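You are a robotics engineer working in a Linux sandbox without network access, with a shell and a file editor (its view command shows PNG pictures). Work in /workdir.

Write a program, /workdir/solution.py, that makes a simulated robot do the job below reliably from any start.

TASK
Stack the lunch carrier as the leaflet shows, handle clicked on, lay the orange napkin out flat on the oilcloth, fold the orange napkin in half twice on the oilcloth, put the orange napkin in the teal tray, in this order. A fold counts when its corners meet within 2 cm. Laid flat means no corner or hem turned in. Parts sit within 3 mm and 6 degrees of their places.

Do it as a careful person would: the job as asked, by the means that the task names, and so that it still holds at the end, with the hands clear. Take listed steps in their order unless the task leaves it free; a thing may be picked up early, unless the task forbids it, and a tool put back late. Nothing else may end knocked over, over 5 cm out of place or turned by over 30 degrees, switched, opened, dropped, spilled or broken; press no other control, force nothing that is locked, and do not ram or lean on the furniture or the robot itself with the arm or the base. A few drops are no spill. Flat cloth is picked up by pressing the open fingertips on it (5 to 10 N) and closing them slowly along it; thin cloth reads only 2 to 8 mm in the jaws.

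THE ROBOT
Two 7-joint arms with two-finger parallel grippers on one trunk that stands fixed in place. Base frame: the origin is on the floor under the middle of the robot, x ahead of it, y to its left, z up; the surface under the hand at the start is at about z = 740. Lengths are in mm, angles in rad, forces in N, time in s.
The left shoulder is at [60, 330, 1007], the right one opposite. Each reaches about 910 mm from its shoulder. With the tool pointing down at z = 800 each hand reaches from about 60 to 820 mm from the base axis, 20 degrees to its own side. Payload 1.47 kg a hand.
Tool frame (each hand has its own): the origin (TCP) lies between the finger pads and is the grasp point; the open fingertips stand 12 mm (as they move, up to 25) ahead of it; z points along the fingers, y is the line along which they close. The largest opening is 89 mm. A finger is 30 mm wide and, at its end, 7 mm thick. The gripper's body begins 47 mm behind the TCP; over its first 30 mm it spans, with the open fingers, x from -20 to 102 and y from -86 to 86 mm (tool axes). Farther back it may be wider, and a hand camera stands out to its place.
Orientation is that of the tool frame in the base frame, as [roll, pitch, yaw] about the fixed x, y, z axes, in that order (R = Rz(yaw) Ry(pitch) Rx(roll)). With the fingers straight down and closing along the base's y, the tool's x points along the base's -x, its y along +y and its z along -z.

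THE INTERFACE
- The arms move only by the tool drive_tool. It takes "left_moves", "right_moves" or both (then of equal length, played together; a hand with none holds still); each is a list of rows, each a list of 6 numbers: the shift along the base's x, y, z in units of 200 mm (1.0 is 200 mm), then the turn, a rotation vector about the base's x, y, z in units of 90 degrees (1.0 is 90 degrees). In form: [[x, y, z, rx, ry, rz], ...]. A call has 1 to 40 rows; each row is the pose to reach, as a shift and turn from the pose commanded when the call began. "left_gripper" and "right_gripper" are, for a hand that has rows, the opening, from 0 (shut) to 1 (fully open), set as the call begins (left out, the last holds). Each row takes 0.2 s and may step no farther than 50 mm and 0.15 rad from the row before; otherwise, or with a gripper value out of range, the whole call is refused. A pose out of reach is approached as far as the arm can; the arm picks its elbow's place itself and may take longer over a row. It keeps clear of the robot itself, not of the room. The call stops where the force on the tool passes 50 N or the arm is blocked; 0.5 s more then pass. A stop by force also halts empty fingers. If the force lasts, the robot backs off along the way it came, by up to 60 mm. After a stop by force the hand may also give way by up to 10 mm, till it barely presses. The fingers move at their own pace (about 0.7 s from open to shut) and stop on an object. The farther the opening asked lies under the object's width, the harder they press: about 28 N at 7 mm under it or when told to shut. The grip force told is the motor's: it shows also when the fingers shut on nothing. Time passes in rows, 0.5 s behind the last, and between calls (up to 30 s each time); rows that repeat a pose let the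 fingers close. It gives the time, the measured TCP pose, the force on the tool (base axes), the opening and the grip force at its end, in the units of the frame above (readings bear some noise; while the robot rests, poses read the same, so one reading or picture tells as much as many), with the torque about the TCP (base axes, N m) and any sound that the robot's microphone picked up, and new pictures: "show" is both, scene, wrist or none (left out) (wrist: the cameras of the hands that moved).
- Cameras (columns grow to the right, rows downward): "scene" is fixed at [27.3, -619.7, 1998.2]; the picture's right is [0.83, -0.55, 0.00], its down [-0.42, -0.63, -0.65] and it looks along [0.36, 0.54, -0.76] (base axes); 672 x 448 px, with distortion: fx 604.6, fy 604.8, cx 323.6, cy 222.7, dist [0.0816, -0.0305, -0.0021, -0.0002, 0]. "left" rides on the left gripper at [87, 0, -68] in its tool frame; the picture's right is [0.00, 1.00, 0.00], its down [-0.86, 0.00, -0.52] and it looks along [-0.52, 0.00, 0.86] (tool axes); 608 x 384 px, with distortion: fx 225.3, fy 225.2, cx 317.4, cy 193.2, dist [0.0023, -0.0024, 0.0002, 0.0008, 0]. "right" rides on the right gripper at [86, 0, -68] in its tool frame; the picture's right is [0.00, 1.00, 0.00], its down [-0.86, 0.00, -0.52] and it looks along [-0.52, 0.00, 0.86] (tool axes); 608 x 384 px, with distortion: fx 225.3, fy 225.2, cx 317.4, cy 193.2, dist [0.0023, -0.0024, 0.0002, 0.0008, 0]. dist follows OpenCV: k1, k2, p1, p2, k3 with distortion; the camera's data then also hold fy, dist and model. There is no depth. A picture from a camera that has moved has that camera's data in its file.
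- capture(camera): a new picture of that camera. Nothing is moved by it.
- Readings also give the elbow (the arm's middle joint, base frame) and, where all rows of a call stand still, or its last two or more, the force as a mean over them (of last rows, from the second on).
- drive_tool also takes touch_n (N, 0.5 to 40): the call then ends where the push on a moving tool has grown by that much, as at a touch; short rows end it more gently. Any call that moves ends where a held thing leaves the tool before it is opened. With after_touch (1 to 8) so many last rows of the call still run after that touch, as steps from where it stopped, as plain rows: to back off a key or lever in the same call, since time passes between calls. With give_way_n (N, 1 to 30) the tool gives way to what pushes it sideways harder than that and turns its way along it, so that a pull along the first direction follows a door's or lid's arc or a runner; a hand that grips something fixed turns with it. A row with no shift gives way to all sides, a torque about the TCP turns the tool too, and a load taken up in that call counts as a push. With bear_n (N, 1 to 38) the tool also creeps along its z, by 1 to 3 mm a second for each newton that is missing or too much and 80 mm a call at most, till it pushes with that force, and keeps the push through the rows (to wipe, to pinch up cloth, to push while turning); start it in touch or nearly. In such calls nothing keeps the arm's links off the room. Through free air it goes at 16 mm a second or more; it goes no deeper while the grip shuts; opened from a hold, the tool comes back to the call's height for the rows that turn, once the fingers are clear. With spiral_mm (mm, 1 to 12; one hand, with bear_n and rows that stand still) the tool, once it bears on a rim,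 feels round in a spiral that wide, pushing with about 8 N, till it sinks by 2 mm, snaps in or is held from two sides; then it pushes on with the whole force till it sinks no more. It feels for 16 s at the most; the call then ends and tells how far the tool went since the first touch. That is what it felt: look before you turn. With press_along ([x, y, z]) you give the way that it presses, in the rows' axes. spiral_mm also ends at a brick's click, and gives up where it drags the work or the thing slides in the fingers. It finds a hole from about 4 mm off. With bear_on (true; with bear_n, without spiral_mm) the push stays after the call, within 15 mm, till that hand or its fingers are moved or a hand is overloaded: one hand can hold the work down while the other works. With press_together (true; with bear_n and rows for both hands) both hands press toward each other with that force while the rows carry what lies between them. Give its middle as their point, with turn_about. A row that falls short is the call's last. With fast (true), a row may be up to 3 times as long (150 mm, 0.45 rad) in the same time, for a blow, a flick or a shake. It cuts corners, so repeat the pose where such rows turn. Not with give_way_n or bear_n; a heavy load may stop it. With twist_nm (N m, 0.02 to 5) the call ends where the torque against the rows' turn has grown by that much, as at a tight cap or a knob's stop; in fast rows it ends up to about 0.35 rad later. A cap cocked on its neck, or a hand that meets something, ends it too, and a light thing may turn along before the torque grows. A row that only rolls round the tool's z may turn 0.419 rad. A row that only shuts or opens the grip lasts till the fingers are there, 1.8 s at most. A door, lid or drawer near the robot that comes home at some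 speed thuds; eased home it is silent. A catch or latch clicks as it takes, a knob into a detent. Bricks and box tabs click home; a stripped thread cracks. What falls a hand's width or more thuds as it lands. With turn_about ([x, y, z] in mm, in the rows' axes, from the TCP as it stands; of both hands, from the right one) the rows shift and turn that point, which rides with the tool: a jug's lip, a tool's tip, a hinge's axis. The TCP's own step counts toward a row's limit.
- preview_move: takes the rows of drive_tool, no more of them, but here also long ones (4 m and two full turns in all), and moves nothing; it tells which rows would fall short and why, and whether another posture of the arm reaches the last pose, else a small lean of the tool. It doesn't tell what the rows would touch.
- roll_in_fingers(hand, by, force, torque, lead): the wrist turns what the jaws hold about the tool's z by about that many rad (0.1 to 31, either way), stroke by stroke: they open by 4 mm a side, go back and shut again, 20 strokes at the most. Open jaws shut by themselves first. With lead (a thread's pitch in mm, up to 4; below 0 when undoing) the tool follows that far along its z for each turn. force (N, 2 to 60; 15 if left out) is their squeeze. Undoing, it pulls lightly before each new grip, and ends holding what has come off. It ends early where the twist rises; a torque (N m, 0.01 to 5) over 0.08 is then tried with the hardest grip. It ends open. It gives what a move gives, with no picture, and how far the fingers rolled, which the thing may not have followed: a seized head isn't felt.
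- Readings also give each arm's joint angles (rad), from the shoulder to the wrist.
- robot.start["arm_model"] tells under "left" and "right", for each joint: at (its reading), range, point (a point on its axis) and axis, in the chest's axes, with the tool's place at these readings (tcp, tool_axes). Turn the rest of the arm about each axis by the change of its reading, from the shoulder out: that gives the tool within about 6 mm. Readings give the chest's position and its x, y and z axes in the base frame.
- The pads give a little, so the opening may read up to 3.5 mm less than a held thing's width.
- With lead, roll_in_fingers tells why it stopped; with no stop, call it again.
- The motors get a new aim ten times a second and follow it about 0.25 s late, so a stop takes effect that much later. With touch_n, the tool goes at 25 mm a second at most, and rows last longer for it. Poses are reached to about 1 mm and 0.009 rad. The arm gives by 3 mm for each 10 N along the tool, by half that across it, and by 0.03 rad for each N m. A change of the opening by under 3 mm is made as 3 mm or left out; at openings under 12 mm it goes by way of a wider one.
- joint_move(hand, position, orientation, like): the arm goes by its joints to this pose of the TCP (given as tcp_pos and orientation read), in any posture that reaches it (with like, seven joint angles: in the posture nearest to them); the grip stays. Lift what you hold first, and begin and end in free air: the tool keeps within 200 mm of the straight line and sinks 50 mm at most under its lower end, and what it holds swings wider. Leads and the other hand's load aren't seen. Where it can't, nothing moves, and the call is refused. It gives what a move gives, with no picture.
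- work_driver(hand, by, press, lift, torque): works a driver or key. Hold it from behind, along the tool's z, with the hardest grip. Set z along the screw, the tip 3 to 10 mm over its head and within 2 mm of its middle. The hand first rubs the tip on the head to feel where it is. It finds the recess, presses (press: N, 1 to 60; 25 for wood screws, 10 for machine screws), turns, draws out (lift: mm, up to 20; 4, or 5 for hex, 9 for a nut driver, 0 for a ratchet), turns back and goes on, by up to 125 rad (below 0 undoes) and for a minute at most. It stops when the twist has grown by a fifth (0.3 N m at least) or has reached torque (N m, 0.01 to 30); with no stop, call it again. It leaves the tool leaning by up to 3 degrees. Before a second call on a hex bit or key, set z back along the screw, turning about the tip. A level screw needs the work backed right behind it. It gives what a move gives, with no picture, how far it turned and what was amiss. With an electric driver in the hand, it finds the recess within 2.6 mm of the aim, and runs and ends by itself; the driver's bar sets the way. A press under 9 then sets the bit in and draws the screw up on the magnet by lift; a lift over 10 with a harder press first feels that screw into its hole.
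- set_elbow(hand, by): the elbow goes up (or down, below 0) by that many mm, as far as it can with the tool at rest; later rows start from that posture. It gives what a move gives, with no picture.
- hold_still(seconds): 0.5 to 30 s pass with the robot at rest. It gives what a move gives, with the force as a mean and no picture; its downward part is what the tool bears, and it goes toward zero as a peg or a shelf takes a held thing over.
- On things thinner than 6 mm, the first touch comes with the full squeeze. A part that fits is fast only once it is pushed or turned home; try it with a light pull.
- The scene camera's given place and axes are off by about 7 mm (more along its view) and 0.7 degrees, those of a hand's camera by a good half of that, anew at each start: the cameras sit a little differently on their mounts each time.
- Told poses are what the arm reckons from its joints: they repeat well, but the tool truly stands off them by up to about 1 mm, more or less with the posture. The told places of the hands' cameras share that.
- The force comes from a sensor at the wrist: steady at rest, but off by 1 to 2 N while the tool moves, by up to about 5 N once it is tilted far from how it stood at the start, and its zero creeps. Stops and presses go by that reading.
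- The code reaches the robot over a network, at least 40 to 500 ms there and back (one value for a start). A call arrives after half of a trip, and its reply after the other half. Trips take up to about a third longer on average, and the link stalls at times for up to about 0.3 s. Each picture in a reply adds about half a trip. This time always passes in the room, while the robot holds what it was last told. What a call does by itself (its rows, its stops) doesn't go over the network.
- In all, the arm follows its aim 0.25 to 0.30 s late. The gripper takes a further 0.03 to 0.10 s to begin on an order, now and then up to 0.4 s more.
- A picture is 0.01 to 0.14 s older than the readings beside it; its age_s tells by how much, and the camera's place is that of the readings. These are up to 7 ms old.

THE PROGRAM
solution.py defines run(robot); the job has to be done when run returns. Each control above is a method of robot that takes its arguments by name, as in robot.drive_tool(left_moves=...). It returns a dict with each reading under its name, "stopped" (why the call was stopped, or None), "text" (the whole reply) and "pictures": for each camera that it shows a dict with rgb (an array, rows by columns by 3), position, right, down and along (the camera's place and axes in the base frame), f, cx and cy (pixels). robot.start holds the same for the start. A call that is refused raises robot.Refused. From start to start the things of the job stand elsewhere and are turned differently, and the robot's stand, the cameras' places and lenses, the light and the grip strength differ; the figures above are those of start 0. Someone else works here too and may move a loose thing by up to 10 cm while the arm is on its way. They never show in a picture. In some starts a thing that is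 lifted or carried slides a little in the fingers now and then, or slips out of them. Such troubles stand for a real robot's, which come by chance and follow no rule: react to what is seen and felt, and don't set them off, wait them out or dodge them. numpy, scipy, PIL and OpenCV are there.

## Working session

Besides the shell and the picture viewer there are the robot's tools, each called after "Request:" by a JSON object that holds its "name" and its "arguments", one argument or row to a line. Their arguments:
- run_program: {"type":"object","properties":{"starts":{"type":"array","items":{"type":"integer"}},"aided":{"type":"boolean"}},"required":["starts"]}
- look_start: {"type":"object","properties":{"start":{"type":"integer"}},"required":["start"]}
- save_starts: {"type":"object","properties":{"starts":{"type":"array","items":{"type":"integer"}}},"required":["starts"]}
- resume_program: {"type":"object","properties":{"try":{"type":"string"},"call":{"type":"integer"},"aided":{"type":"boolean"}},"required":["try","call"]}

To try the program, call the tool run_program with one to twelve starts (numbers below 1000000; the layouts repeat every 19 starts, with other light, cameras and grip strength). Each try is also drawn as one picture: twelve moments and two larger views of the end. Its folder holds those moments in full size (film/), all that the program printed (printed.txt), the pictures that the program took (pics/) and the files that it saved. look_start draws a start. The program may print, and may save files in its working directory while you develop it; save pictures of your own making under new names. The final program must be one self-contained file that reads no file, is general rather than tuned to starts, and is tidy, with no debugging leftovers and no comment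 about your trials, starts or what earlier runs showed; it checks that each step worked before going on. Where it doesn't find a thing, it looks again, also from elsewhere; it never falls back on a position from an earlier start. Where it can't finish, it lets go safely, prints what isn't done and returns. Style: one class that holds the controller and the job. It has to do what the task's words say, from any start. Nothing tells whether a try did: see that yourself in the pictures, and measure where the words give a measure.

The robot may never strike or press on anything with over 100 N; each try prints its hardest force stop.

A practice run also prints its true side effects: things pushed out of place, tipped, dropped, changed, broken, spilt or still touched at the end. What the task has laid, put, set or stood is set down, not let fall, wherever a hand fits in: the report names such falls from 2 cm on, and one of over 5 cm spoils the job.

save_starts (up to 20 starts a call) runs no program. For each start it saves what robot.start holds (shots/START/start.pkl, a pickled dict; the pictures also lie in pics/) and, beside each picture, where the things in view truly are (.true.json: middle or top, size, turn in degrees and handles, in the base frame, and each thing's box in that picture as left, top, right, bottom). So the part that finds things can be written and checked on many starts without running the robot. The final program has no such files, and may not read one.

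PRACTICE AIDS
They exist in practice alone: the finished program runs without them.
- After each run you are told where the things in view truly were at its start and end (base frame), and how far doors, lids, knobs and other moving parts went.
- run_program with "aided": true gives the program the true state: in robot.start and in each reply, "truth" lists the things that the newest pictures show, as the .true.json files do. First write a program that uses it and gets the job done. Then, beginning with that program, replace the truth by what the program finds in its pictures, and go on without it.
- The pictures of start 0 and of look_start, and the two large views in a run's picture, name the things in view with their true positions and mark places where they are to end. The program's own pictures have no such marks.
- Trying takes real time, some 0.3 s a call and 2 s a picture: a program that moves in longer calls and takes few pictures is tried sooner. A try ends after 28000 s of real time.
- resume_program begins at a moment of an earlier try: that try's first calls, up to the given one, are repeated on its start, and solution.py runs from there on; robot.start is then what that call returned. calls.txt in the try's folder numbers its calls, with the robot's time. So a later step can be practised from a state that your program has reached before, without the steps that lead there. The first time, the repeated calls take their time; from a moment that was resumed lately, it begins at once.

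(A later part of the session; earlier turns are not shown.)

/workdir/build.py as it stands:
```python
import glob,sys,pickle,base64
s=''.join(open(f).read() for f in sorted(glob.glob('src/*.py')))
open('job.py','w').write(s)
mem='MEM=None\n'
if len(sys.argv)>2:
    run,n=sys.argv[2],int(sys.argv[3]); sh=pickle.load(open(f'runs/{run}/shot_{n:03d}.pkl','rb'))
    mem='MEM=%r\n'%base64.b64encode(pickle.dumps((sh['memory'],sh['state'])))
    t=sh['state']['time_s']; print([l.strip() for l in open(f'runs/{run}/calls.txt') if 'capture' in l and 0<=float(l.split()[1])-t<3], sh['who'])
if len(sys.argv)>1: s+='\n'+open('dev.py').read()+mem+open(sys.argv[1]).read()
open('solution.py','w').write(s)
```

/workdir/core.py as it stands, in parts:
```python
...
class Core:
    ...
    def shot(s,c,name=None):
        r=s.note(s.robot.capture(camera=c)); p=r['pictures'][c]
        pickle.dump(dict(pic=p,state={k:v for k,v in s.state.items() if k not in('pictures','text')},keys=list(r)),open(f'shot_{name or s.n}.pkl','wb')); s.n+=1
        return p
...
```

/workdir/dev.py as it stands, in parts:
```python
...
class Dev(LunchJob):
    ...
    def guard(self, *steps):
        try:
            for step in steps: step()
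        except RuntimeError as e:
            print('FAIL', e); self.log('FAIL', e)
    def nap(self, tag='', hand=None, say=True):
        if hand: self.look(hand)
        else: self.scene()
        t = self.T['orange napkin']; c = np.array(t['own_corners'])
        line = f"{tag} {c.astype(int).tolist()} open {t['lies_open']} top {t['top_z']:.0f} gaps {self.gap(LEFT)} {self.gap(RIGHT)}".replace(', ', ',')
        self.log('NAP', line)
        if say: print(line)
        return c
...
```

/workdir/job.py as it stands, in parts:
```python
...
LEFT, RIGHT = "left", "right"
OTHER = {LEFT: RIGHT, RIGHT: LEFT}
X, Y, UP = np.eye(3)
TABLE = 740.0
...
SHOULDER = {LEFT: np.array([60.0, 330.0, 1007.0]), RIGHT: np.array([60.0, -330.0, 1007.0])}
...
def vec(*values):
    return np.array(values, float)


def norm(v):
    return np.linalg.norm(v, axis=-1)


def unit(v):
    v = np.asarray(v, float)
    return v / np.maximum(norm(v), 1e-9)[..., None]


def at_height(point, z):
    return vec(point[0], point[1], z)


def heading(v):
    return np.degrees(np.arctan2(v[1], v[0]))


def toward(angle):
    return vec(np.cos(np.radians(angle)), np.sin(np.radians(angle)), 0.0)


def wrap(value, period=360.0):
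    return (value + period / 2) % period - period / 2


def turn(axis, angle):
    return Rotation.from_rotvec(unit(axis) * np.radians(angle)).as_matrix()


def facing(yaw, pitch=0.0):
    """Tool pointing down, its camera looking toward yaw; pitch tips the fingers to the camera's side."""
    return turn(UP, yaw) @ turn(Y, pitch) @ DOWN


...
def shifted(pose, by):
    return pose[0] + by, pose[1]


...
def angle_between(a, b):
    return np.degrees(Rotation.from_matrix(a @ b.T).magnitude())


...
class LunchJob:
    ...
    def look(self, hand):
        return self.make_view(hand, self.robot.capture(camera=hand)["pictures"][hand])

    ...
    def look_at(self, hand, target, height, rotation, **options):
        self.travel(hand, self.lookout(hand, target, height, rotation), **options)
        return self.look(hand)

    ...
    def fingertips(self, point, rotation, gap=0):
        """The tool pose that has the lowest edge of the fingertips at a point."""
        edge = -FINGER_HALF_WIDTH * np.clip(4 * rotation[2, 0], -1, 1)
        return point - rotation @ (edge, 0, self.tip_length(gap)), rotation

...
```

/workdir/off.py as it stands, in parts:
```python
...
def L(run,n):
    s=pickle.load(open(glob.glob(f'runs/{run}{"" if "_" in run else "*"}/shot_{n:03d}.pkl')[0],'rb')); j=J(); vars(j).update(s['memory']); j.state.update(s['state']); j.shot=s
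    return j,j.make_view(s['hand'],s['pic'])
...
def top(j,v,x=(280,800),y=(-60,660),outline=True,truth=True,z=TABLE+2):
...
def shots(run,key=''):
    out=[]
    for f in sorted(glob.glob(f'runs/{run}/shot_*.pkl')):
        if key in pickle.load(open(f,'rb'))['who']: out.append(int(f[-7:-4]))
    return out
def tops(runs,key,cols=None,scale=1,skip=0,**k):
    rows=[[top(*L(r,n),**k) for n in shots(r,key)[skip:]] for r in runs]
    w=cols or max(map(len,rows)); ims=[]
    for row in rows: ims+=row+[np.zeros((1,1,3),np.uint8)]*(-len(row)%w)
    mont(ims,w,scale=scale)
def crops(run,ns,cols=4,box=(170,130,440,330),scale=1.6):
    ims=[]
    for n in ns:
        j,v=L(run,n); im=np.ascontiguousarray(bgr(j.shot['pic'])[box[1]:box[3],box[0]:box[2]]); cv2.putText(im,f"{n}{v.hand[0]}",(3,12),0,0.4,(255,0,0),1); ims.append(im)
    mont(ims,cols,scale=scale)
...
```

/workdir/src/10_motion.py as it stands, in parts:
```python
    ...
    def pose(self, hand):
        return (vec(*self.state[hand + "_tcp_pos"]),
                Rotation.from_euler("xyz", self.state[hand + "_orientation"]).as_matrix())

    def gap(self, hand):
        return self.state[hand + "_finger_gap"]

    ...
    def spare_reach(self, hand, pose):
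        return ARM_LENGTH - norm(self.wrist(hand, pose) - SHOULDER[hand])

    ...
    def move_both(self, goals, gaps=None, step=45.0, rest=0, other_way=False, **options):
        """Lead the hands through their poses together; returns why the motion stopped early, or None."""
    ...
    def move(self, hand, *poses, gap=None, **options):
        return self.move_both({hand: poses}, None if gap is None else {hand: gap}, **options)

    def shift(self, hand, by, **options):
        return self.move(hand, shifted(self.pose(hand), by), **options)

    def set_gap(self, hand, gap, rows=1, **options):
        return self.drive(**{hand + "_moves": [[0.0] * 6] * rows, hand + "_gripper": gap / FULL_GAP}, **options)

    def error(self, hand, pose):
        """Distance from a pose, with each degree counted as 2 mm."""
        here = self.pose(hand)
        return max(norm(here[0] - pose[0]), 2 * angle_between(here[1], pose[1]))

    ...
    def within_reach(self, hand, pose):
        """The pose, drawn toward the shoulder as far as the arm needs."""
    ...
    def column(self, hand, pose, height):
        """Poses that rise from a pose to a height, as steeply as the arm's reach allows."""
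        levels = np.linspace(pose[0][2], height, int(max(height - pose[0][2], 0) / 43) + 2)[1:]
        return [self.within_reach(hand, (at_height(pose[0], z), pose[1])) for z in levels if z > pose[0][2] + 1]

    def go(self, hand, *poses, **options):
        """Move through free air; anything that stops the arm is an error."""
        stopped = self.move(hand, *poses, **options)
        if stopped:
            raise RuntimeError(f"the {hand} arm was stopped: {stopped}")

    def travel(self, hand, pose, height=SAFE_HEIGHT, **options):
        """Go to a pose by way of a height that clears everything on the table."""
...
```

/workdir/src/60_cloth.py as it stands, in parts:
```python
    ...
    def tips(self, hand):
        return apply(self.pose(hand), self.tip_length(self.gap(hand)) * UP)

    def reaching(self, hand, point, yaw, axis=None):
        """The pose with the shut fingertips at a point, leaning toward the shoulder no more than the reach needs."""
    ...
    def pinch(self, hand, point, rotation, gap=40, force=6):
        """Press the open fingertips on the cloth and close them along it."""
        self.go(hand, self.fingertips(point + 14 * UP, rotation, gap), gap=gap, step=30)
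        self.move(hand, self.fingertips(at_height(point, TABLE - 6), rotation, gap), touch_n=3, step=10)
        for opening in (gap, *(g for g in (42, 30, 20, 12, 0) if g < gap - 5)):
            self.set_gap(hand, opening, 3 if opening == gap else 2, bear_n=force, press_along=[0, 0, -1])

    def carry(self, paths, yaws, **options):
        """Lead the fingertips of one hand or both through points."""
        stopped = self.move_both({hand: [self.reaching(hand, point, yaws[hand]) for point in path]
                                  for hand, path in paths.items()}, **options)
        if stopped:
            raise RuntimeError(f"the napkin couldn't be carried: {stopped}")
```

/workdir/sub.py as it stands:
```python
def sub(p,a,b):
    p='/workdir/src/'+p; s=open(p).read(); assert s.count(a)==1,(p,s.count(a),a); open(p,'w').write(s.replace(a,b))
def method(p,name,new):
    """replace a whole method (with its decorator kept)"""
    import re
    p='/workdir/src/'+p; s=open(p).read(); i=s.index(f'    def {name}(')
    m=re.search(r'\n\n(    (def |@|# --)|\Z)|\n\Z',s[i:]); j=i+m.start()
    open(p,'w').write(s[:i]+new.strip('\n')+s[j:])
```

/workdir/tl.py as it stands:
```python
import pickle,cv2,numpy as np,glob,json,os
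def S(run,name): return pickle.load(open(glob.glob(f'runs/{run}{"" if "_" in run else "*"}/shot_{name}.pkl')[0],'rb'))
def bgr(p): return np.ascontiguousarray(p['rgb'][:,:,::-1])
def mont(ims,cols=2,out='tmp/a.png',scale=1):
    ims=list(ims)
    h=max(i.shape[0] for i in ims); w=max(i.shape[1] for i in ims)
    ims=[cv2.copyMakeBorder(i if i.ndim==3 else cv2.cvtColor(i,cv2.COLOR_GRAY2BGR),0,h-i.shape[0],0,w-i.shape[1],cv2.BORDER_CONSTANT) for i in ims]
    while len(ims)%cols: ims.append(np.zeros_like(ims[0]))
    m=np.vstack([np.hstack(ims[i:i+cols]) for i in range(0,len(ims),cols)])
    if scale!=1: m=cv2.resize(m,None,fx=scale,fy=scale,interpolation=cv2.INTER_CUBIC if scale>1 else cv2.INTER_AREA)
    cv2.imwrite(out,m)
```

View /workdir/tmp/a.png

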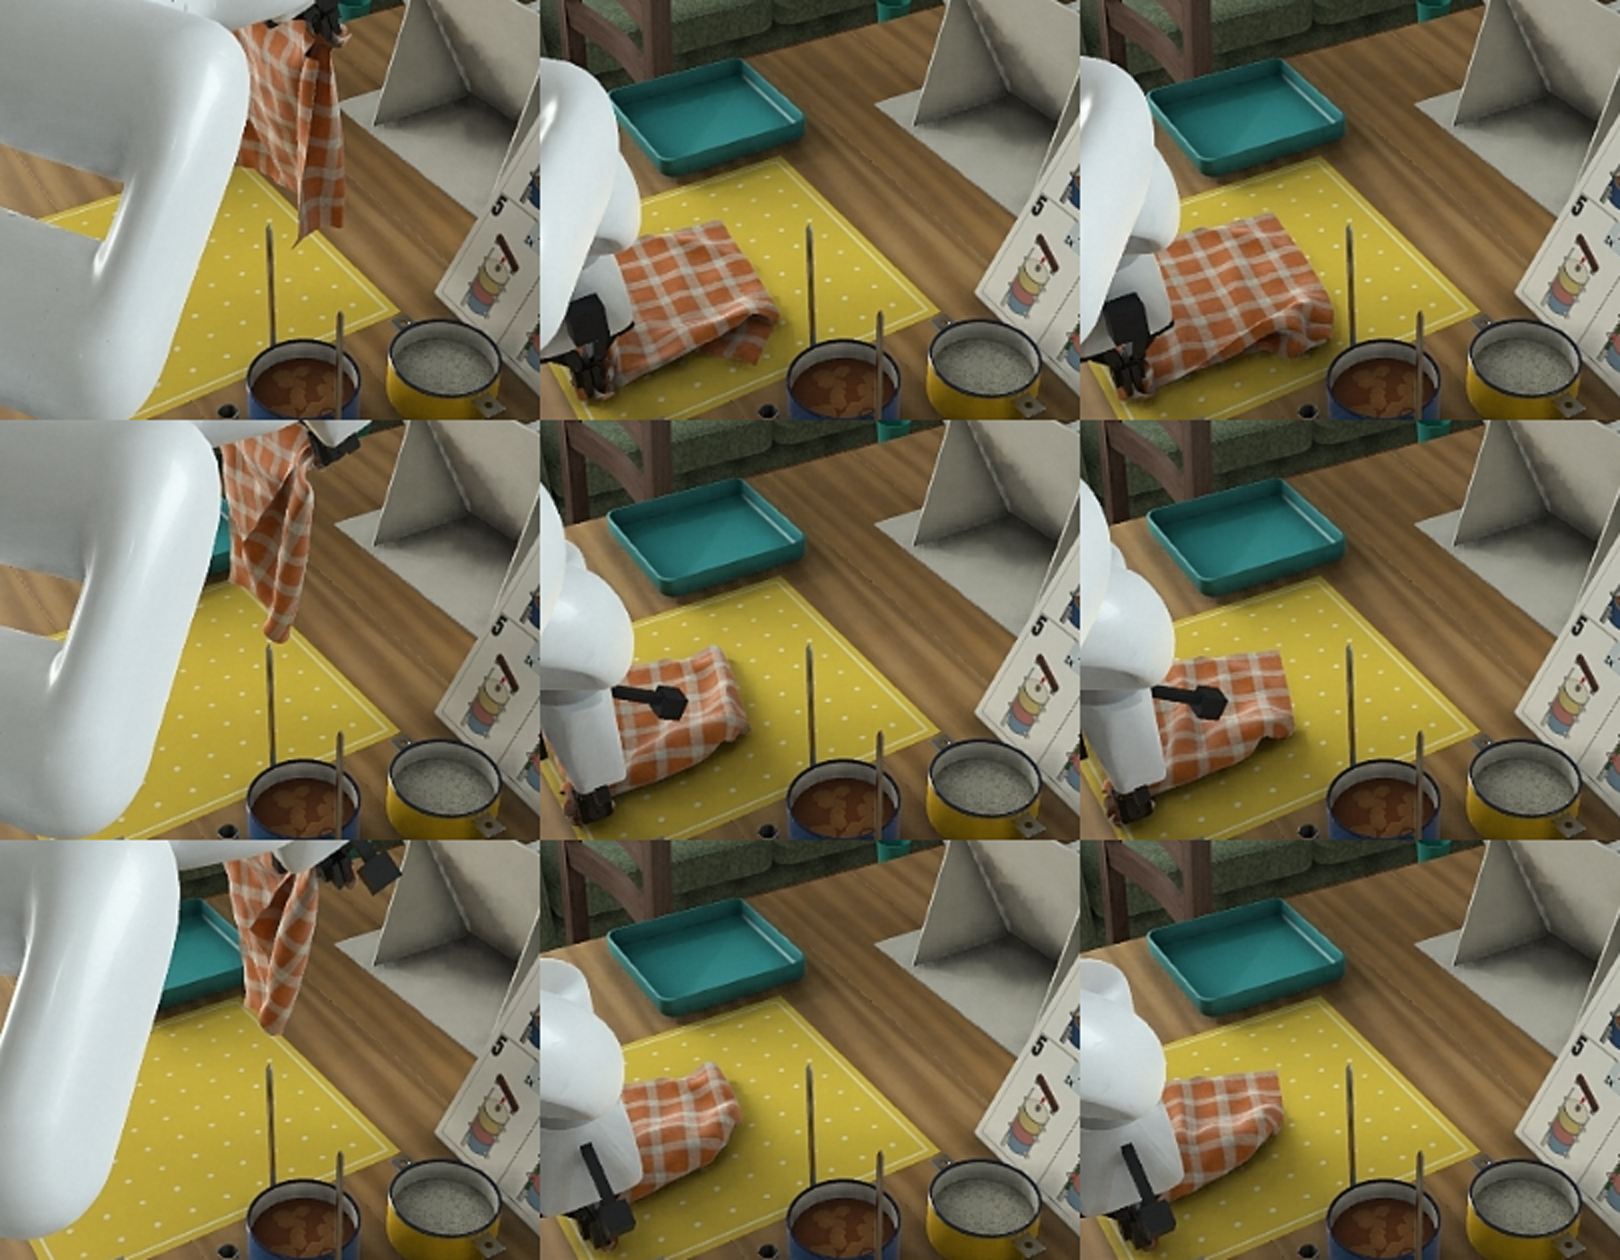

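```bash
cd /workdir && cat > exp.py <<'E'

def run(robot):
    j=Dev(robot)
    def release(hand):
        j.set_gap(hand,60,2); j.go(hand,*j.column(hand,j.pose(hand),850))
    def flip(sign,gap,inside,tilt,sweep,steps):
        c=j.nap('',say=False); tip=at_height(c[0],TABLE); d=sign*D; u=U
        p=tip+d*(inside+gap/2)+24*u
        R=facing(180+wrap(heading(d)+90-180,180))
        j.travel(LEFT,j.fingertips(p+60*UP,R,gap),850,gap=gap); t0=j.state['time_s']
        j.go(LEFT,j.fingertips(p+14*UP,R,gap)); j.move(LEFT,j.fingertips(p-6*UP,R,gap),touch_n=3,step=10)
        for g in (gap,*steps): j.set_gap(LEFT,g,2,bear_n=6,press_along=[0,0,-1])
        dt=j.state['time_s']-t0; g=j.gap(LEFT); j.look(LEFT)
        Rt=turn(np.cross(d,UP),-tilt)@R
        def at(q,R): return q-24.3*R[:,2],R
        j.go(LEFT,at(p+40*UP+15*d,R),at(p+75*UP+80*d,R),at(p+50*UP+140*d,Rt),at(p+(10+tilt*.15)*UP+170*d,Rt),step=25,rest=1); j.look(LEFT); g2=j.gap(LEFT)
        a=j.nap('',say=False)[0]
        j.set_gap(LEFT,50,2); j.look(LEFT)
        if sweep: j.shift(LEFT,sweep*d+5*UP,step=15)
        j.shift(LEFT,50*UP); c2=j.nap('',LEFT,False)
        print(sign,gap,inside,tilt,sweep,steps,'t %.0f'%dt,'gap',g,g2,'held %.0f'%((a-p)@d-170),'tip beyond hand %.0f z %.0f'%((c2[0]-p)@d-170,c2[0][2]),c2.astype(int).tolist())
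    def main():
        global D,U
        release(RIGHT); j.travel(RIGHT,(vec(380,-150,1030),facing(270)))
        j.look(LEFT); c=j.nap('')
        U=unit(at_height(c[1]-c[0],0)); D=np.cross(UP,U)
        flip(1,40,6,0,0,(30,20,12,0)); flip(-1,40,6,0,0,(20,0)); flip(1,30,5,40,0,(0,)); flip(-1,30,5,40,0,(15,0))
    j.guard(main)
E
python3 build.py exp.py 017_start13 10
```

```text
['82 178.8 s capture', '83 179.4 s capture'] main/survey/look_at
```

Request:
{"name": "resume_program", "arguments": {
  "try": "017_start13",
  "call": 82,
  "aided": true
}}

```text
start 13: the program ran to its end; ended at 296 s after 69 calls; force stops 0; side effects: none; picture: runs/020_start13/film.png
truly, at the start (base frame, mm): lunch carrier middle [549.0, 4.0, 835.0], turned -94.0 degrees; red lunch pot middle [385.0, -23.0, 767.0], turned -93.0 degrees; yellow lunch pot middle [701.0, -44.0, 767.0], turned -90.0 degrees; carrier lid middle [470.0, -182.0, 754.0], turned -90.0 degrees; lunch spoon middle [637.0, -213.0, 746.0], turned 90.0 degrees; carrier handle middle [658.0, -164.0, 749.0], turned -175.0 degrees; orange napkin middle [442.0, 609.0, 764.0], its own corners [[485.0, 614.0, 740.0], [445.0, 507.0, 741.0], [464.0, 603.0, 799.0], [395.0, 708.0, 743.0]], 19% lying open; oilcloth top [540.0, 270.0, 740.0], turned -90.0 degrees; lunch tray top [690.0, 590.0, 744.0], turned -90.0 degrees; teal tray middle [690.0, 590.0, 755.0], turned -90.0 degrees
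truly, at the end (base frame, mm): lunch carrier middle [513.0, 74.0, 835.0], turned 17.0 degrees; red lunch pot middle [377.0, -24.0, 767.0], turned -81.0 degrees; yellow lunch pot middle [701.0, -44.0, 767.0], turned -90.0 degrees; carrier lid middle [470.0, -182.0, 754.0], turned -90.0 degrees; lunch spoon middle [637.0, -213.0, 746.0], turned 90.0 degrees; carrier handle middle [658.0, -164.0, 749.0], turned -175.0 degrees; orange napkin middle [529.0, 245.0, 748.0], its own corners [[621.0, 179.0, 752.0], [582.0, 365.0, 743.0], [446.0, 350.0, 741.0], [572.0, 101.0, 741.0]], 43% lying open; oilcloth top [540.0, 270.0, 740.0], turned -90.0 degrees; red stave middle [568.0, -317.0, 814.0], turned -90.0 degrees; blue stave middle [614.0, -317.0, 814.0], turned -90.0 degrees; tension hoop middle [444.0, -383.0, 748.0], turned -60.0 degrees; blue stave middle [568.0, -395.0, 814.0], turned -90.0 degrees; white stave middle [660.0, -317.0, 814.0], turned -90.0 degrees; white stave middle [614.0, -395.0, 814.0], turned -90.0 degrees; leaflet middle [877.0, -130.0, 873.0], turned -92.0 degrees; teal tray middle [690.0, 590.0, 755.0], turned -90.0 degrees
 [[642,182,741],[562,482,743],[430,403,741],[367,133,741]] open 0.8 top 760 gaps 0.0 60.1
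1 40 6 0 0 (30, 20, 12, 0) t 16 gap 2.0 2.0 held -15 tip beyond hand -15 z 743 [[467, 136, 743], [589, 384, 743], [431, 403, 741], [371, 128, 741]]
-1 40 6 0 0 (20, 0) t 13 gap 2.3 2.3 held -6 tip beyond hand -24 z 744 [[636, 168, 744], [579, 437, 743], [446, 352, 741], [570, 99, 741]]
1 30 5 40 0 (0,) t 11 gap 3.3 1.7 held -10 tip beyond hand -18 z 749 [[471, 121, 749], [580, 358, 742], [446, 352, 741], [553, 95, 741]]
-1 30 5 40 0 (15, 0) t 13 gap 5.0 2.0 held -49 tip beyond hand -30 z 752 [[621, 179, 752], [582, 365, 743], [446, 350, 741], [572, 101, 741]]
```

```bash
cd /workdir && python3 -c "
from off import *
crops('020_start13',range(1,17),box=(165,110,475,330),scale=1.3)"
```

```text
(no output)
```

View /workdir/tmp/a.png

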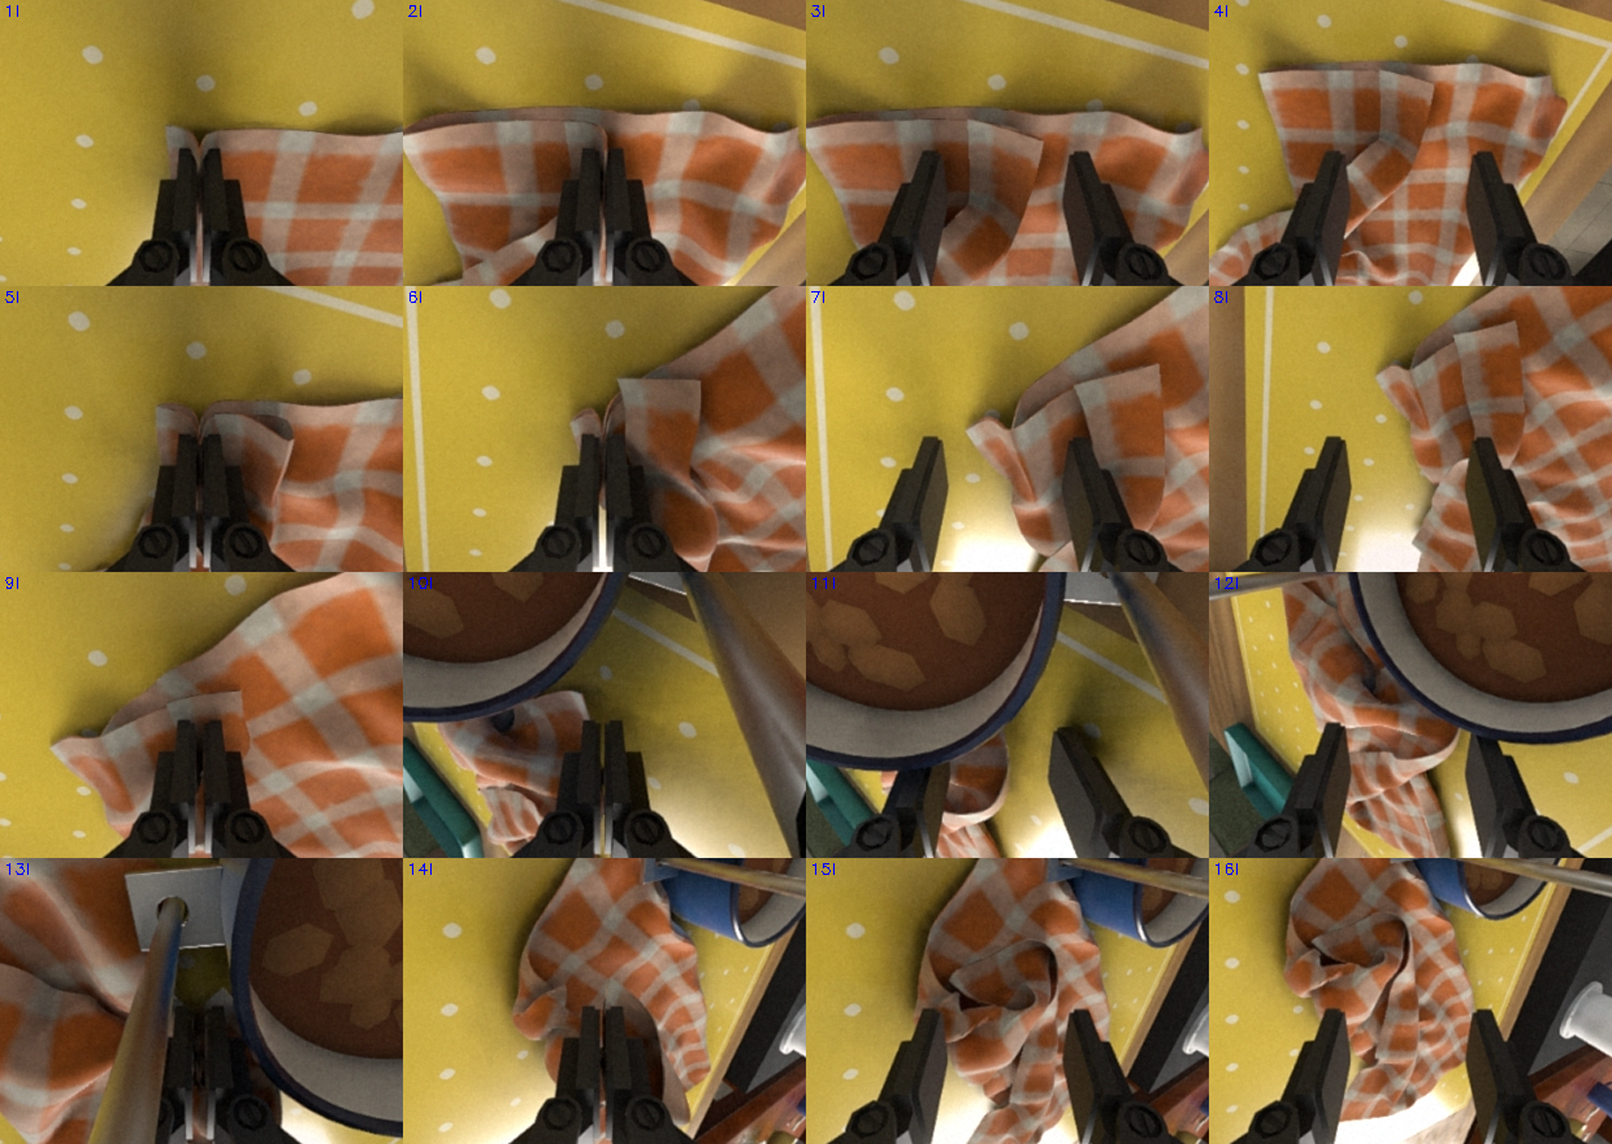

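```bash
cd /workdir && cat > exp.py <<'E'

def run(robot):
    j=Dev(robot); O=j.oilcloth[0]
    def release(hands,gap=50):
        j.move_both({h:[j.pose(h)] for h in hands},{h:gap for h in hands},rest=1)
        j.move_both({h:[j.within_reach(h,shifted(j.pose(h),z*UP)) for z in (30,110)] for h in hands})
    def grab(hand,p,yaw,gap=40):
        R=j.reaching(hand,p,yaw,axis=toward(yaw+90))[1]
        j.travel(hand,j.within_reach(hand,j.fingertips(p+70*UP,R,gap)),950,gap=gap); j.pinch(hand,p,R,gap)
        print('grab',hand,p[:2],'yaw %.0f'%yaw,'lean %.0f'%angle_between(R,facing(yaw)),'gap',j.gap(hand))
    def lay(ends,way,L,D,yaws):
        j.carry({h:[at_height(j.tips(h),TABLE+L*.5),at_height(j.tips(h),TABLE+L+30),ends[h]-D*way+(L+25)*UP] for h in ends},yaws,rest=8); j.nap('hang')
        j.carry({h:[ends[h]-(D*(1-s)+20*s)*way+(L*z+16)*UP for s,z in ((.2,.95),(.45,.72),(.72,.38),(.92,.1),(1,0))] for h in ends},yaws,step=145,fast=True,rest=1)
        j.carry({h:[ends[h]+6*UP] for h in ends},yaws,step=12,rest=1); j.nap('laid')
    def survey(tag):
        j.travel(RIGHT,(vec(380,-150,1030),facing(270)))
        j.look_at(LEFT,O-135*X,1075,facing(180,17),gap=0); return j.nap(tag)
    def main():
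        release([RIGHT]); c=j.nap('')*(1,1,0)+TABLE*UP
        u=unit(c[1]-c[0]); d=np.cross(UP,u); a=heading(u)
        pr=c[0]+24*u+26*d; pl=c[1]-24*u+26*d
        grab(LEFT,pl,a+180); grab(RIGHT,pr,a+180); s=norm(pl-pr)/2-2
        j.carry({h:[at_height(j.tips(h),850)] for h in OTHER},{h:a+180 for h in OTHER})
        Y2={LEFT:270,RIGHT:270}
        j.carry({LEFT:[O+vec(-50,10+s,300)],RIGHT:[O+vec(-50,10-s,300)]},Y2)
        lay({LEFT:O+vec(105,10+s,0),RIGHT:O+vec(105,10-s,0)},X,270,370,Y2); release(OTHER)
        c=survey('flat')*(1,1,0)+TABLE*UP
        mr,ml=(c[0]+c[3])/2,(c[1]+c[2])/2; u=unit(ml-mr); a=heading(u); pr=mr+24*u; pl=ml-24*u; s=norm(pl-pr)/2-2
        grab(LEFT,pl,a+180); grab(RIGHT,pr,a+180)
        lay({LEFT:O+vec(-120,10+s,0),RIGHT:O+vec(-120,10-s,0)},-X,150,240,Y2); release(OTHER,30)
        c=survey('fold1')*(1,1,0)+TABLE*UP
        u=unit(c[1]+c[2]-c[0]-c[3]); d=np.cross(UP,u); p=c.mean(0)+75*d
        grab(LEFT,p,heading(u)+90)
        lay({LEFT:O+vec(-40,100,0)},Y,150,240,{LEFT:180}); release([LEFT],30)
        survey('fold2')
    j.guard(main)
E
python3 - <<'E'
from sub import *
sub('60_cloth.py',"""        for opening in (gap, *(g for g in (42, 30, 20, 12, 0) if g < gap - 5)):
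            self.set_gap(hand, opening, 3 if opening == gap else 2, bear_n=force, press_along=[0, 0, -1])""",
"""        for opening in (gap, *(g for g in (42, 28, 16, 0) if g < gap - 5)):
            self.set_gap(hand, opening, 2, bear_n=force, press_along=[0, 0, -1])""")
E
python3 build.py exp.py 017_start13 10
```

```text
['82 178.8 s capture', '83 179.4 s capture'] main/survey/look_at
```

Request:
{"name": "resume_program", "arguments": {
  "try": "017_start13",
  "call": 82,
  "aided": true
}}

```text
start 13: the program ran to its end; ended at 342 s after 78 calls; force stops 0; side effects: none; picture: runs/021_start13/film.png
truly, at the start (base frame, mm): lunch carrier middle [549.0, 4.0, 835.0], turned -94.0 degrees; red lunch pot middle [385.0, -23.0, 767.0], turned -93.0 degrees; yellow lunch pot middle [701.0, -44.0, 767.0], turned -90.0 degrees; carrier lid middle [470.0, -182.0, 754.0], turned -90.0 degrees; lunch spoon middle [637.0, -213.0, 746.0], turned 90.0 degrees; carrier handle middle [658.0, -164.0, 749.0], turned -175.0 degrees; orange napkin middle [442.0, 609.0, 764.0], its own corners [[485.0, 614.0, 740.0], [445.0, 507.0, 741.0], [464.0, 603.0, 799.0], [395.0, 708.0, 743.0]], 19% lying open; oilcloth top [540.0, 270.0, 740.0], turned -90.0 degrees; lunch tray top [690.0, 590.0, 744.0], turned -90.0 degrees; teal tray middle [690.0, 590.0, 755.0], turned -90.0 degrees
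truly, at the end (base frame, mm): lunch carrier middle [549.0, 4.0, 835.0], turned -94.0 degrees; red lunch pot middle [385.0, -23.0, 767.0], turned -93.0 degrees; yellow lunch pot middle [701.0, -44.0, 767.0], turned -90.0 degrees; carrier lid middle [470.0, -182.0, 754.0], turned -90.0 degrees; lunch spoon middle [637.0, -213.0, 746.0], turned 90.0 degrees; carrier handle middle [658.0, -164.0, 749.0], turned -175.0 degrees; orange napkin middle [497.0, 276.0, 749.0], its own corners [[582.0, 207.0, 744.0], [593.0, 256.0, 741.0], [399.0, 226.0, 741.0], [512.0, 170.0, 752.0]], 33% lying open; oilcloth top [540.0, 270.0, 740.0], turned -90.0 degrees; lunch tray top [690.0, 590.0, 744.0], turned -90.0 degrees; red stave middle [568.0, -317.0, 814.0], turned -90.0 degrees; blue stave middle [614.0, -317.0, 814.0], turned -90.0 degrees; tension hoop middle [444.0, -383.0, 748.0], turned -60.0 degrees; blue stave middle [568.0, -395.0, 814.0], turned -90.0 degrees; white stave middle [660.0, -317.0, 814.0], turned -90.0 degrees; white stave middle [614.0, -395.0, 814.0], turned -90.0 degrees; red stave middle [660.0, -395.0, 814.0], turned -90.0 degrees
 [[642,182,741],[562,482,743],[430,403,741],[367,133,741]] open 0.8 top 760 gaps 0.0 50.2
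grab left [543.1 452.1] yaw 285 lean 0 gap 2.0
grab right [610.7 198.5] yaw 285 lean 32 gap 2.6
hang [[289,118,1034],[287,425,1022],[283,426,767],[279,129,782]] open 0.1 top 1053 gaps 2.0 2.3
laid [[658,118,742],[660,426,741],[380,435,741],[394,135,741]] open 0.89 top 762 gaps 2.0 2.3
flat [[684,124,741],[671,429,742],[380,435,741],[394,135,741]] open 0.95 top 756 gaps 0.0 49.5
grab left [526.6 408. ] yaw 273 lean 0 gap 6.3
grab right [537.9 153.5] yaw 273 lean 0 gap 2.0
hang [[654,121,776],[673,424,779],[666,457,805],[656,155,786]] open 0.13 top 926 gaps 2.0 2.0
laid [[540,112,741],[556,424,742],[526,466,741],[542,164,745]] open 0.48 top 758 gaps 2.0 2.0
fold1 [[541,114,741],[563,420,742],[533,464,741],[544,165,745]] open 0.51 top 757 gaps 0.0 30.0
grab left [470.3 292.1] yaw 179 lean 0 gap 2.0
hang [[563,125,741],[574,139,782],[417,218,741],[523,162,749]] open 0.16 top 926 gaps 2.0 30.0
laid [[582,209,746],[594,256,741],[400,227,741],[512,170,751]] open 0.33 top 781 gaps 2.0 30.0
fold2 [[582,207,744],[593,256,741],[399,226,741],[512,170,752]] open 0.33 top 780 gaps 0.0 30.0
```

```bash
cd /workdir && python3 -c "
from off import *
tops(['021_start13'],'survey',scale=2,x=(300,780),y=(40,520))"
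```

```text
(no output)
```

View /workdir/tmp/a.png

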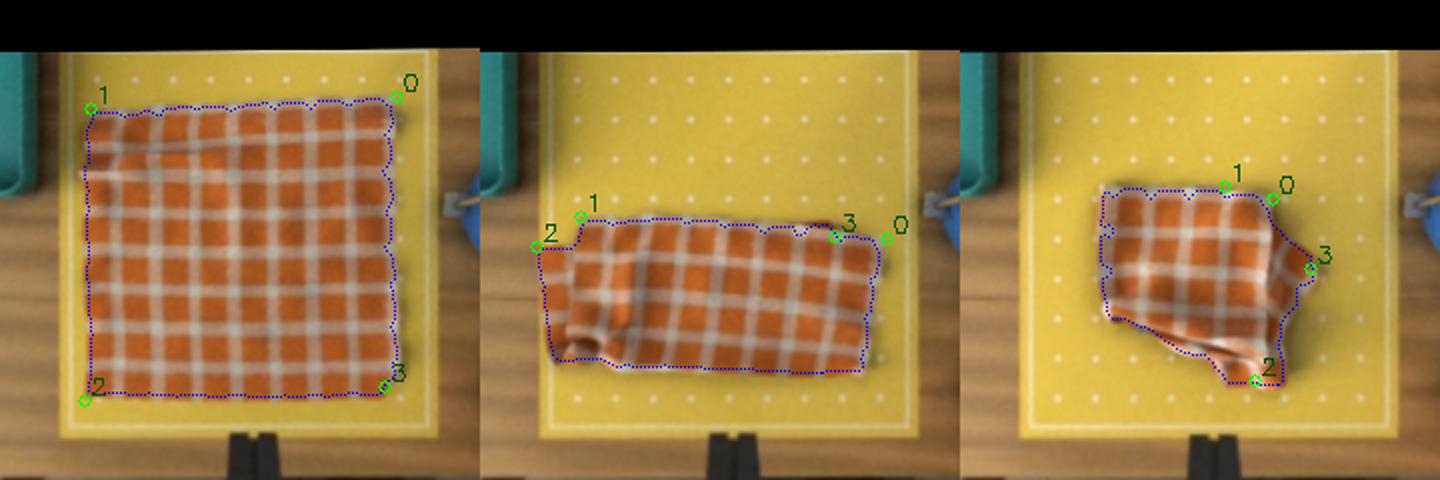

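```bash
cd /workdir && grep -A7 "grab/travel\|grab/pinch" runs/021_start13/log.txt | grep "set_gap" | cut -c1-90 | sed -n 9,16p; cat > exp_base.py <<'E'

def tools(j):
    O=j.oilcloth[0]
    def release(hands,gap=50):
        j.move_both({h:[j.pose(h)] for h in hands},{h:gap for h in hands},rest=1)
        j.move_both({h:[j.within_reach(h,shifted(j.pose(h),z*UP)) for z in (30,110)] for h in hands})
    def grab(hand,p,yaw,gap=40,R=None):
        if R is None: R=j.reaching(hand,p,yaw,axis=toward(yaw+90))[1]
        j.travel(hand,j.within_reach(hand,j.fingertips(p+70*UP,R,gap)),950,gap=gap); j.pinch(hand,p,R,gap)
        print('grab',hand,p[:2],'yaw %.0f'%yaw,'lean %.0f'%angle_between(R,facing(yaw)),'gap',j.gap(hand),'off',j.tips(hand)-p)
    def survey(tag):
        j.travel(RIGHT,(vec(380,-150,1030),facing(270)))
        j.look_at(LEFT,O-135*X,1075,facing(180,17),gap=0); return j.nap(tag)*(1,1,0)+TABLE*UP
    def bar(points,span,az,lean=0,**k):
        """both hands on a line at azimuth az (right to left), through points; cameras outward if lean"""
        goals={}
        for h,s in ((LEFT,1),(RIGHT,-1)):
            goals[h]=[]
            for p in points:
                q=p+s*span/2*toward(az)
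                yaw=az+180 if (not lean or h==LEFT) else az
                R=j.reaching(h,q,yaw)[1]
                if lean:
                    R0=facing(yaw,-lean)
                    for extra in range(0,60,2):
                        R=turn(np.cross(q-SHOULDER[h],UP),extra)@R0
                        if j.spare_reach(h,(q-24.3*R[:,2],R))>14: break
                goals[h].append((q-24.3*R[:,2],R))
        st=j.move_both(goals,**k)
        err=[round(j.error(h,goals[h][-1])) for h in OTHER]
        if st or max(err)>5: print('  short',err,st)
    def drape(hem,way,span,az,lean=0):
        bar([hem-70*way+285*UP],span,az,lean,rest=8); j.nap('hang')
        bar([hem+x*way+z*UP for x,z in ((-10,262),(70,205),(150,135),(185,105))],span,az,lean,step=145,fast=True,rest=1)
        bar([hem+200*way+90*UP],span,az,lean,step=10,rest=1)
        c=j.nap('lower'); j.look(LEFT); j.look(RIGHT)
        low=c[np.argsort(c[:,2])[:2]]; e=at_height(low.mean(0),TABLE); return e
    def close(e,way,span,az,lean=0):
        bar([e+x*way+z*UP for x,z in ((130,90),(75,55),(40,25))],span,az,lean,step=20,rest=1); j.nap('near'); j.look(LEFT); j.look(RIGHT)
        bar([e+32*way+8*UP],span,az,lean,step=10,rest=1); j.nap('down')
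    return O,release,grab,survey,bar,drape,close
E
cat > e1.py <<'E'
def run(robot):
    j=Dev(robot); O,release,grab,survey,bar,drape,close=tools(j)
    def main():
        c=j.nap('')*(1,1,0)+TABLE*UP
        u=unit(c[2]-c[3]); d=np.cross(u,UP); a=heading(u)
        pr=c[3]+24*u+26*d; pl=c[2]-24*u+26*d; span=norm(pl-pr)-3
        grab(LEFT,pl,a+180); grab(RIGHT,pr,a+180)
        m=(pl+pr)/2
        bar([m+vec(30,0,100),m+vec(60,0,285)],span,90)
        e=drape(O+vec(-150,10,0),X,span,90); close(e,X,span,90); release(OTHER)
        c=survey('fold1')
        s=(c[0]+c[3])/2; u=unit(c[1]+c[2]-2*s); d=np.cross(u,UP); a=heading(d)
        pr=s+26*u+24*d; pl=s+26*u+122*d; span=96
        grab(LEFT,pl,a+180,R=facing(a+180,-15)); grab(RIGHT,pr,a,R=facing(a,-20))
        m=(pl+pr)/2
        bar([m+vec(0,30,100),m+vec(0,60,285)],span,a,17)
        for az in (30,60,90): bar([m+vec(0,60,285)],span,az,17)
        e=drape(O+vec(10,-20,0),-X,span,90,17)
        low=j.nap('',say=False)[[1,2]].mean(0); e=at_height(low,TABLE)+73*Y
        close(e,-X,span,90,17); release(OTHER,40)
        survey('fold2')
    j.guard(main)
E
cat exp_base.py e1.py > exp.py; python3 -c "
from off import *
print(shots('021_start13','survey'))"; python3 build.py exp.py 021_start13 0
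```

```text
[262] pinch/set_gap l 2 [527.8 407.8 765.2] F [-1.5 -0.9  8.3] gap 40.3 {'bear_n': 6, 'pre
[264] pinch/set_gap l 2 [528.5 408.4 766.3] F [0.5 0.4 5.5] gap 26.4 {'bear_n': 6, 'press_
[266] pinch/set_gap l 2 [528.1 408.1 766.4] F [ 0.  -0.1  5.6] gap 13.9 {'bear_n': 6, 'pre
[272] pinch/set_gap l 2 [527.7 408.1 767.4] F [-0.5 -0.8  6.4] gap 6.3 {'bear_n': 6, 'pres
[280] pinch/set_gap r 2 [538.9 154.4 766. ] F [-1.5 -0.4  6.4] gap 39.6 {'bear_n': 6, 'pre
[282] pinch/set_gap r 2 [539.5 155.3 766.9] F [-0.2  0.7  5.3] gap 28.1 {'bear_n': 6, 'pre
[284] pinch/set_gap r 2 [539.1 155.6 767.1] F [-0.6  0.2  6. ] gap 14.9 {'bear_n': 6, 'pre
[286] pinch/set_gap r 2 [538.4 155.5 766.4] F [-1.2 -0.6  5.9] gap 2.0 {'bear_n': 6, 'pres
[0, 1, 2]
['114 251.3 s capture', '115 252.0 s capture'] main/survey/look_at
```

Request:
{"name": "resume_program", "arguments": {
  "try": "021_start13",
  "call": 114,
  "aided": true
}}

```text
start 13: the program ran to its end; ended at 422 s after 83 calls; force stops 0; side effects: none; picture: runs/022_start13/film.png
truly, at the start (base frame, mm): lunch carrier middle [549.0, 4.0, 835.0], turned -94.0 degrees; red lunch pot middle [385.0, -23.0, 767.0], turned -93.0 degrees; yellow lunch pot middle [701.0, -44.0, 767.0], turned -90.0 degrees; carrier lid middle [470.0, -182.0, 754.0], turned -90.0 degrees; lunch spoon middle [637.0, -213.0, 746.0], turned 90.0 degrees; carrier handle middle [658.0, -164.0, 749.0], turned -175.0 degrees; orange napkin middle [442.0, 609.0, 764.0], its own corners [[485.0, 614.0, 740.0], [445.0, 507.0, 741.0], [464.0, 603.0, 799.0], [395.0, 708.0, 743.0]], 19% lying open; oilcloth top [540.0, 270.0, 740.0], turned -90.0 degrees; lunch tray top [690.0, 590.0, 744.0], turned -90.0 degrees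; teal tray middle [690.0, 590.0, 755.0], turned -90.0 degrees
truly, at the end (base frame, mm): lunch carrier middle [549.0, 4.0, 835.0], turned -94.0 degrees; red lunch pot middle [385.0, -23.0, 767.0], turned -93.0 degrees; yellow lunch pot middle [701.0, -44.0, 767.0], turned -90.0 degrees; carrier lid middle [470.0, -182.0, 754.0], turned -90.0 degrees; lunch spoon middle [637.0, -213.0, 746.0], turned 90.0 degrees; carrier handle middle [658.0, -164.0, 749.0], turned -175.0 degrees; orange napkin middle [512.0, 182.0, 752.0], its own corners [[552.0, 323.0, 741.0], [546.0, 146.0, 741.0], [620.0, 182.0, 741.0], [479.0, 159.0, 762.0]], 30% lying open; oilcloth top [540.0, 270.0, 740.0], turned -90.0 degrees; lunch tray top [690.0, 590.0, 744.0], turned -90.0 degrees; red stave middle [568.0, -317.0, 814.0], turned -90.0 degrees; blue stave middle [614.0, -317.0, 814.0], turned -90.0 degrees; tension hoop middle [444.0, -383.0, 748.0], turned -60.0 degrees; blue stave middle [568.0, -395.0, 814.0], turned -90.0 degrees; white stave middle [660.0, -317.0, 814.0], turned -90.0 degrees; white stave middle [614.0, -395.0, 814.0], turned -90.0 degrees; red stave middle [660.0, -395.0, 814.0], turned -90.0 degrees
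 [[684,124,741],[671,429,742],[380,435,741],[394,135,741]] open 0.95 top 756 gaps 0.0 49.5
grab left [407.1 412.2] yaw 273 lean 0 gap 2.0 off [2.4 0.3 1.7]
grab right [418.9 160.2] yaw 273 lean 0 gap 2.6 off [1.5 1.2 2.1]
hang [[316,103,775],[306,403,756],[311,429,1011],[323,130,999]] open 0.1 top 1039 gaps 2.0 2.0
lower [[392,98,741],[373,401,741],[581,430,817],[589,133,804]] open 0.68 top 844 gaps 2.0 2.0
near [[369,94,741],[390,400,741],[414,400,751],[440,101,749]] open 0.46 top 779 gaps 2.0 2.0
down [[370,94,741],[388,402,741],[400,399,742],[435,106,742]] open 0.46 top 762 gaps 2.0 2.0
fold1 [[370,94,741],[388,402,741],[395,398,742],[436,107,742]] open 0.46 top 765 gaps 0.0 49.5
grab left [523.9 131.2] yaw 182 lean 15 gap 1.3 off [-12.3  -0.8   4.2]
grab right [426.  127.4] yaw 2 lean 20 gap 1.7 off [14.4 -0.   8.3]
hang [[655,210,800],[541,145,745],[629,192,758],[648,176,974]] open 0.19 top 1028 gaps 0.0 1.7
lower [[501,327,741],[535,150,741],[578,200,743],[396,190,801]] open 0.35 top 837 gaps 0.0 1.7
near [[515,330,741],[536,150,741],[588,199,741],[465,164,761]] open 0.28 top 797 gaps 0.0 1.7
down [[538,326,741],[536,150,741],[590,192,741],[475,169,763]] open 0.27 top 792 gaps 0.0 1.7
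fold2 [[552,323,741],[546,146,741],[620,182,741],[479,159,762]] open 0.3 top 795 gaps 0.0 39.6
```

```bash
cd /workdir && python3 -c "
from off import *
r='022_start13'
ims=[]
for n in range(0,10):
    try: j,v=L(r,n)
    except Exception: break
    ims.append(cv2.resize(top(j,v,x=(300,780),y=(40,520)),(384,384)) if 'survey' in j.shot['who'] else bgr(j.shot['pic']))
mont(ims,5,scale=0.62)"
```

```text
(no output)
```

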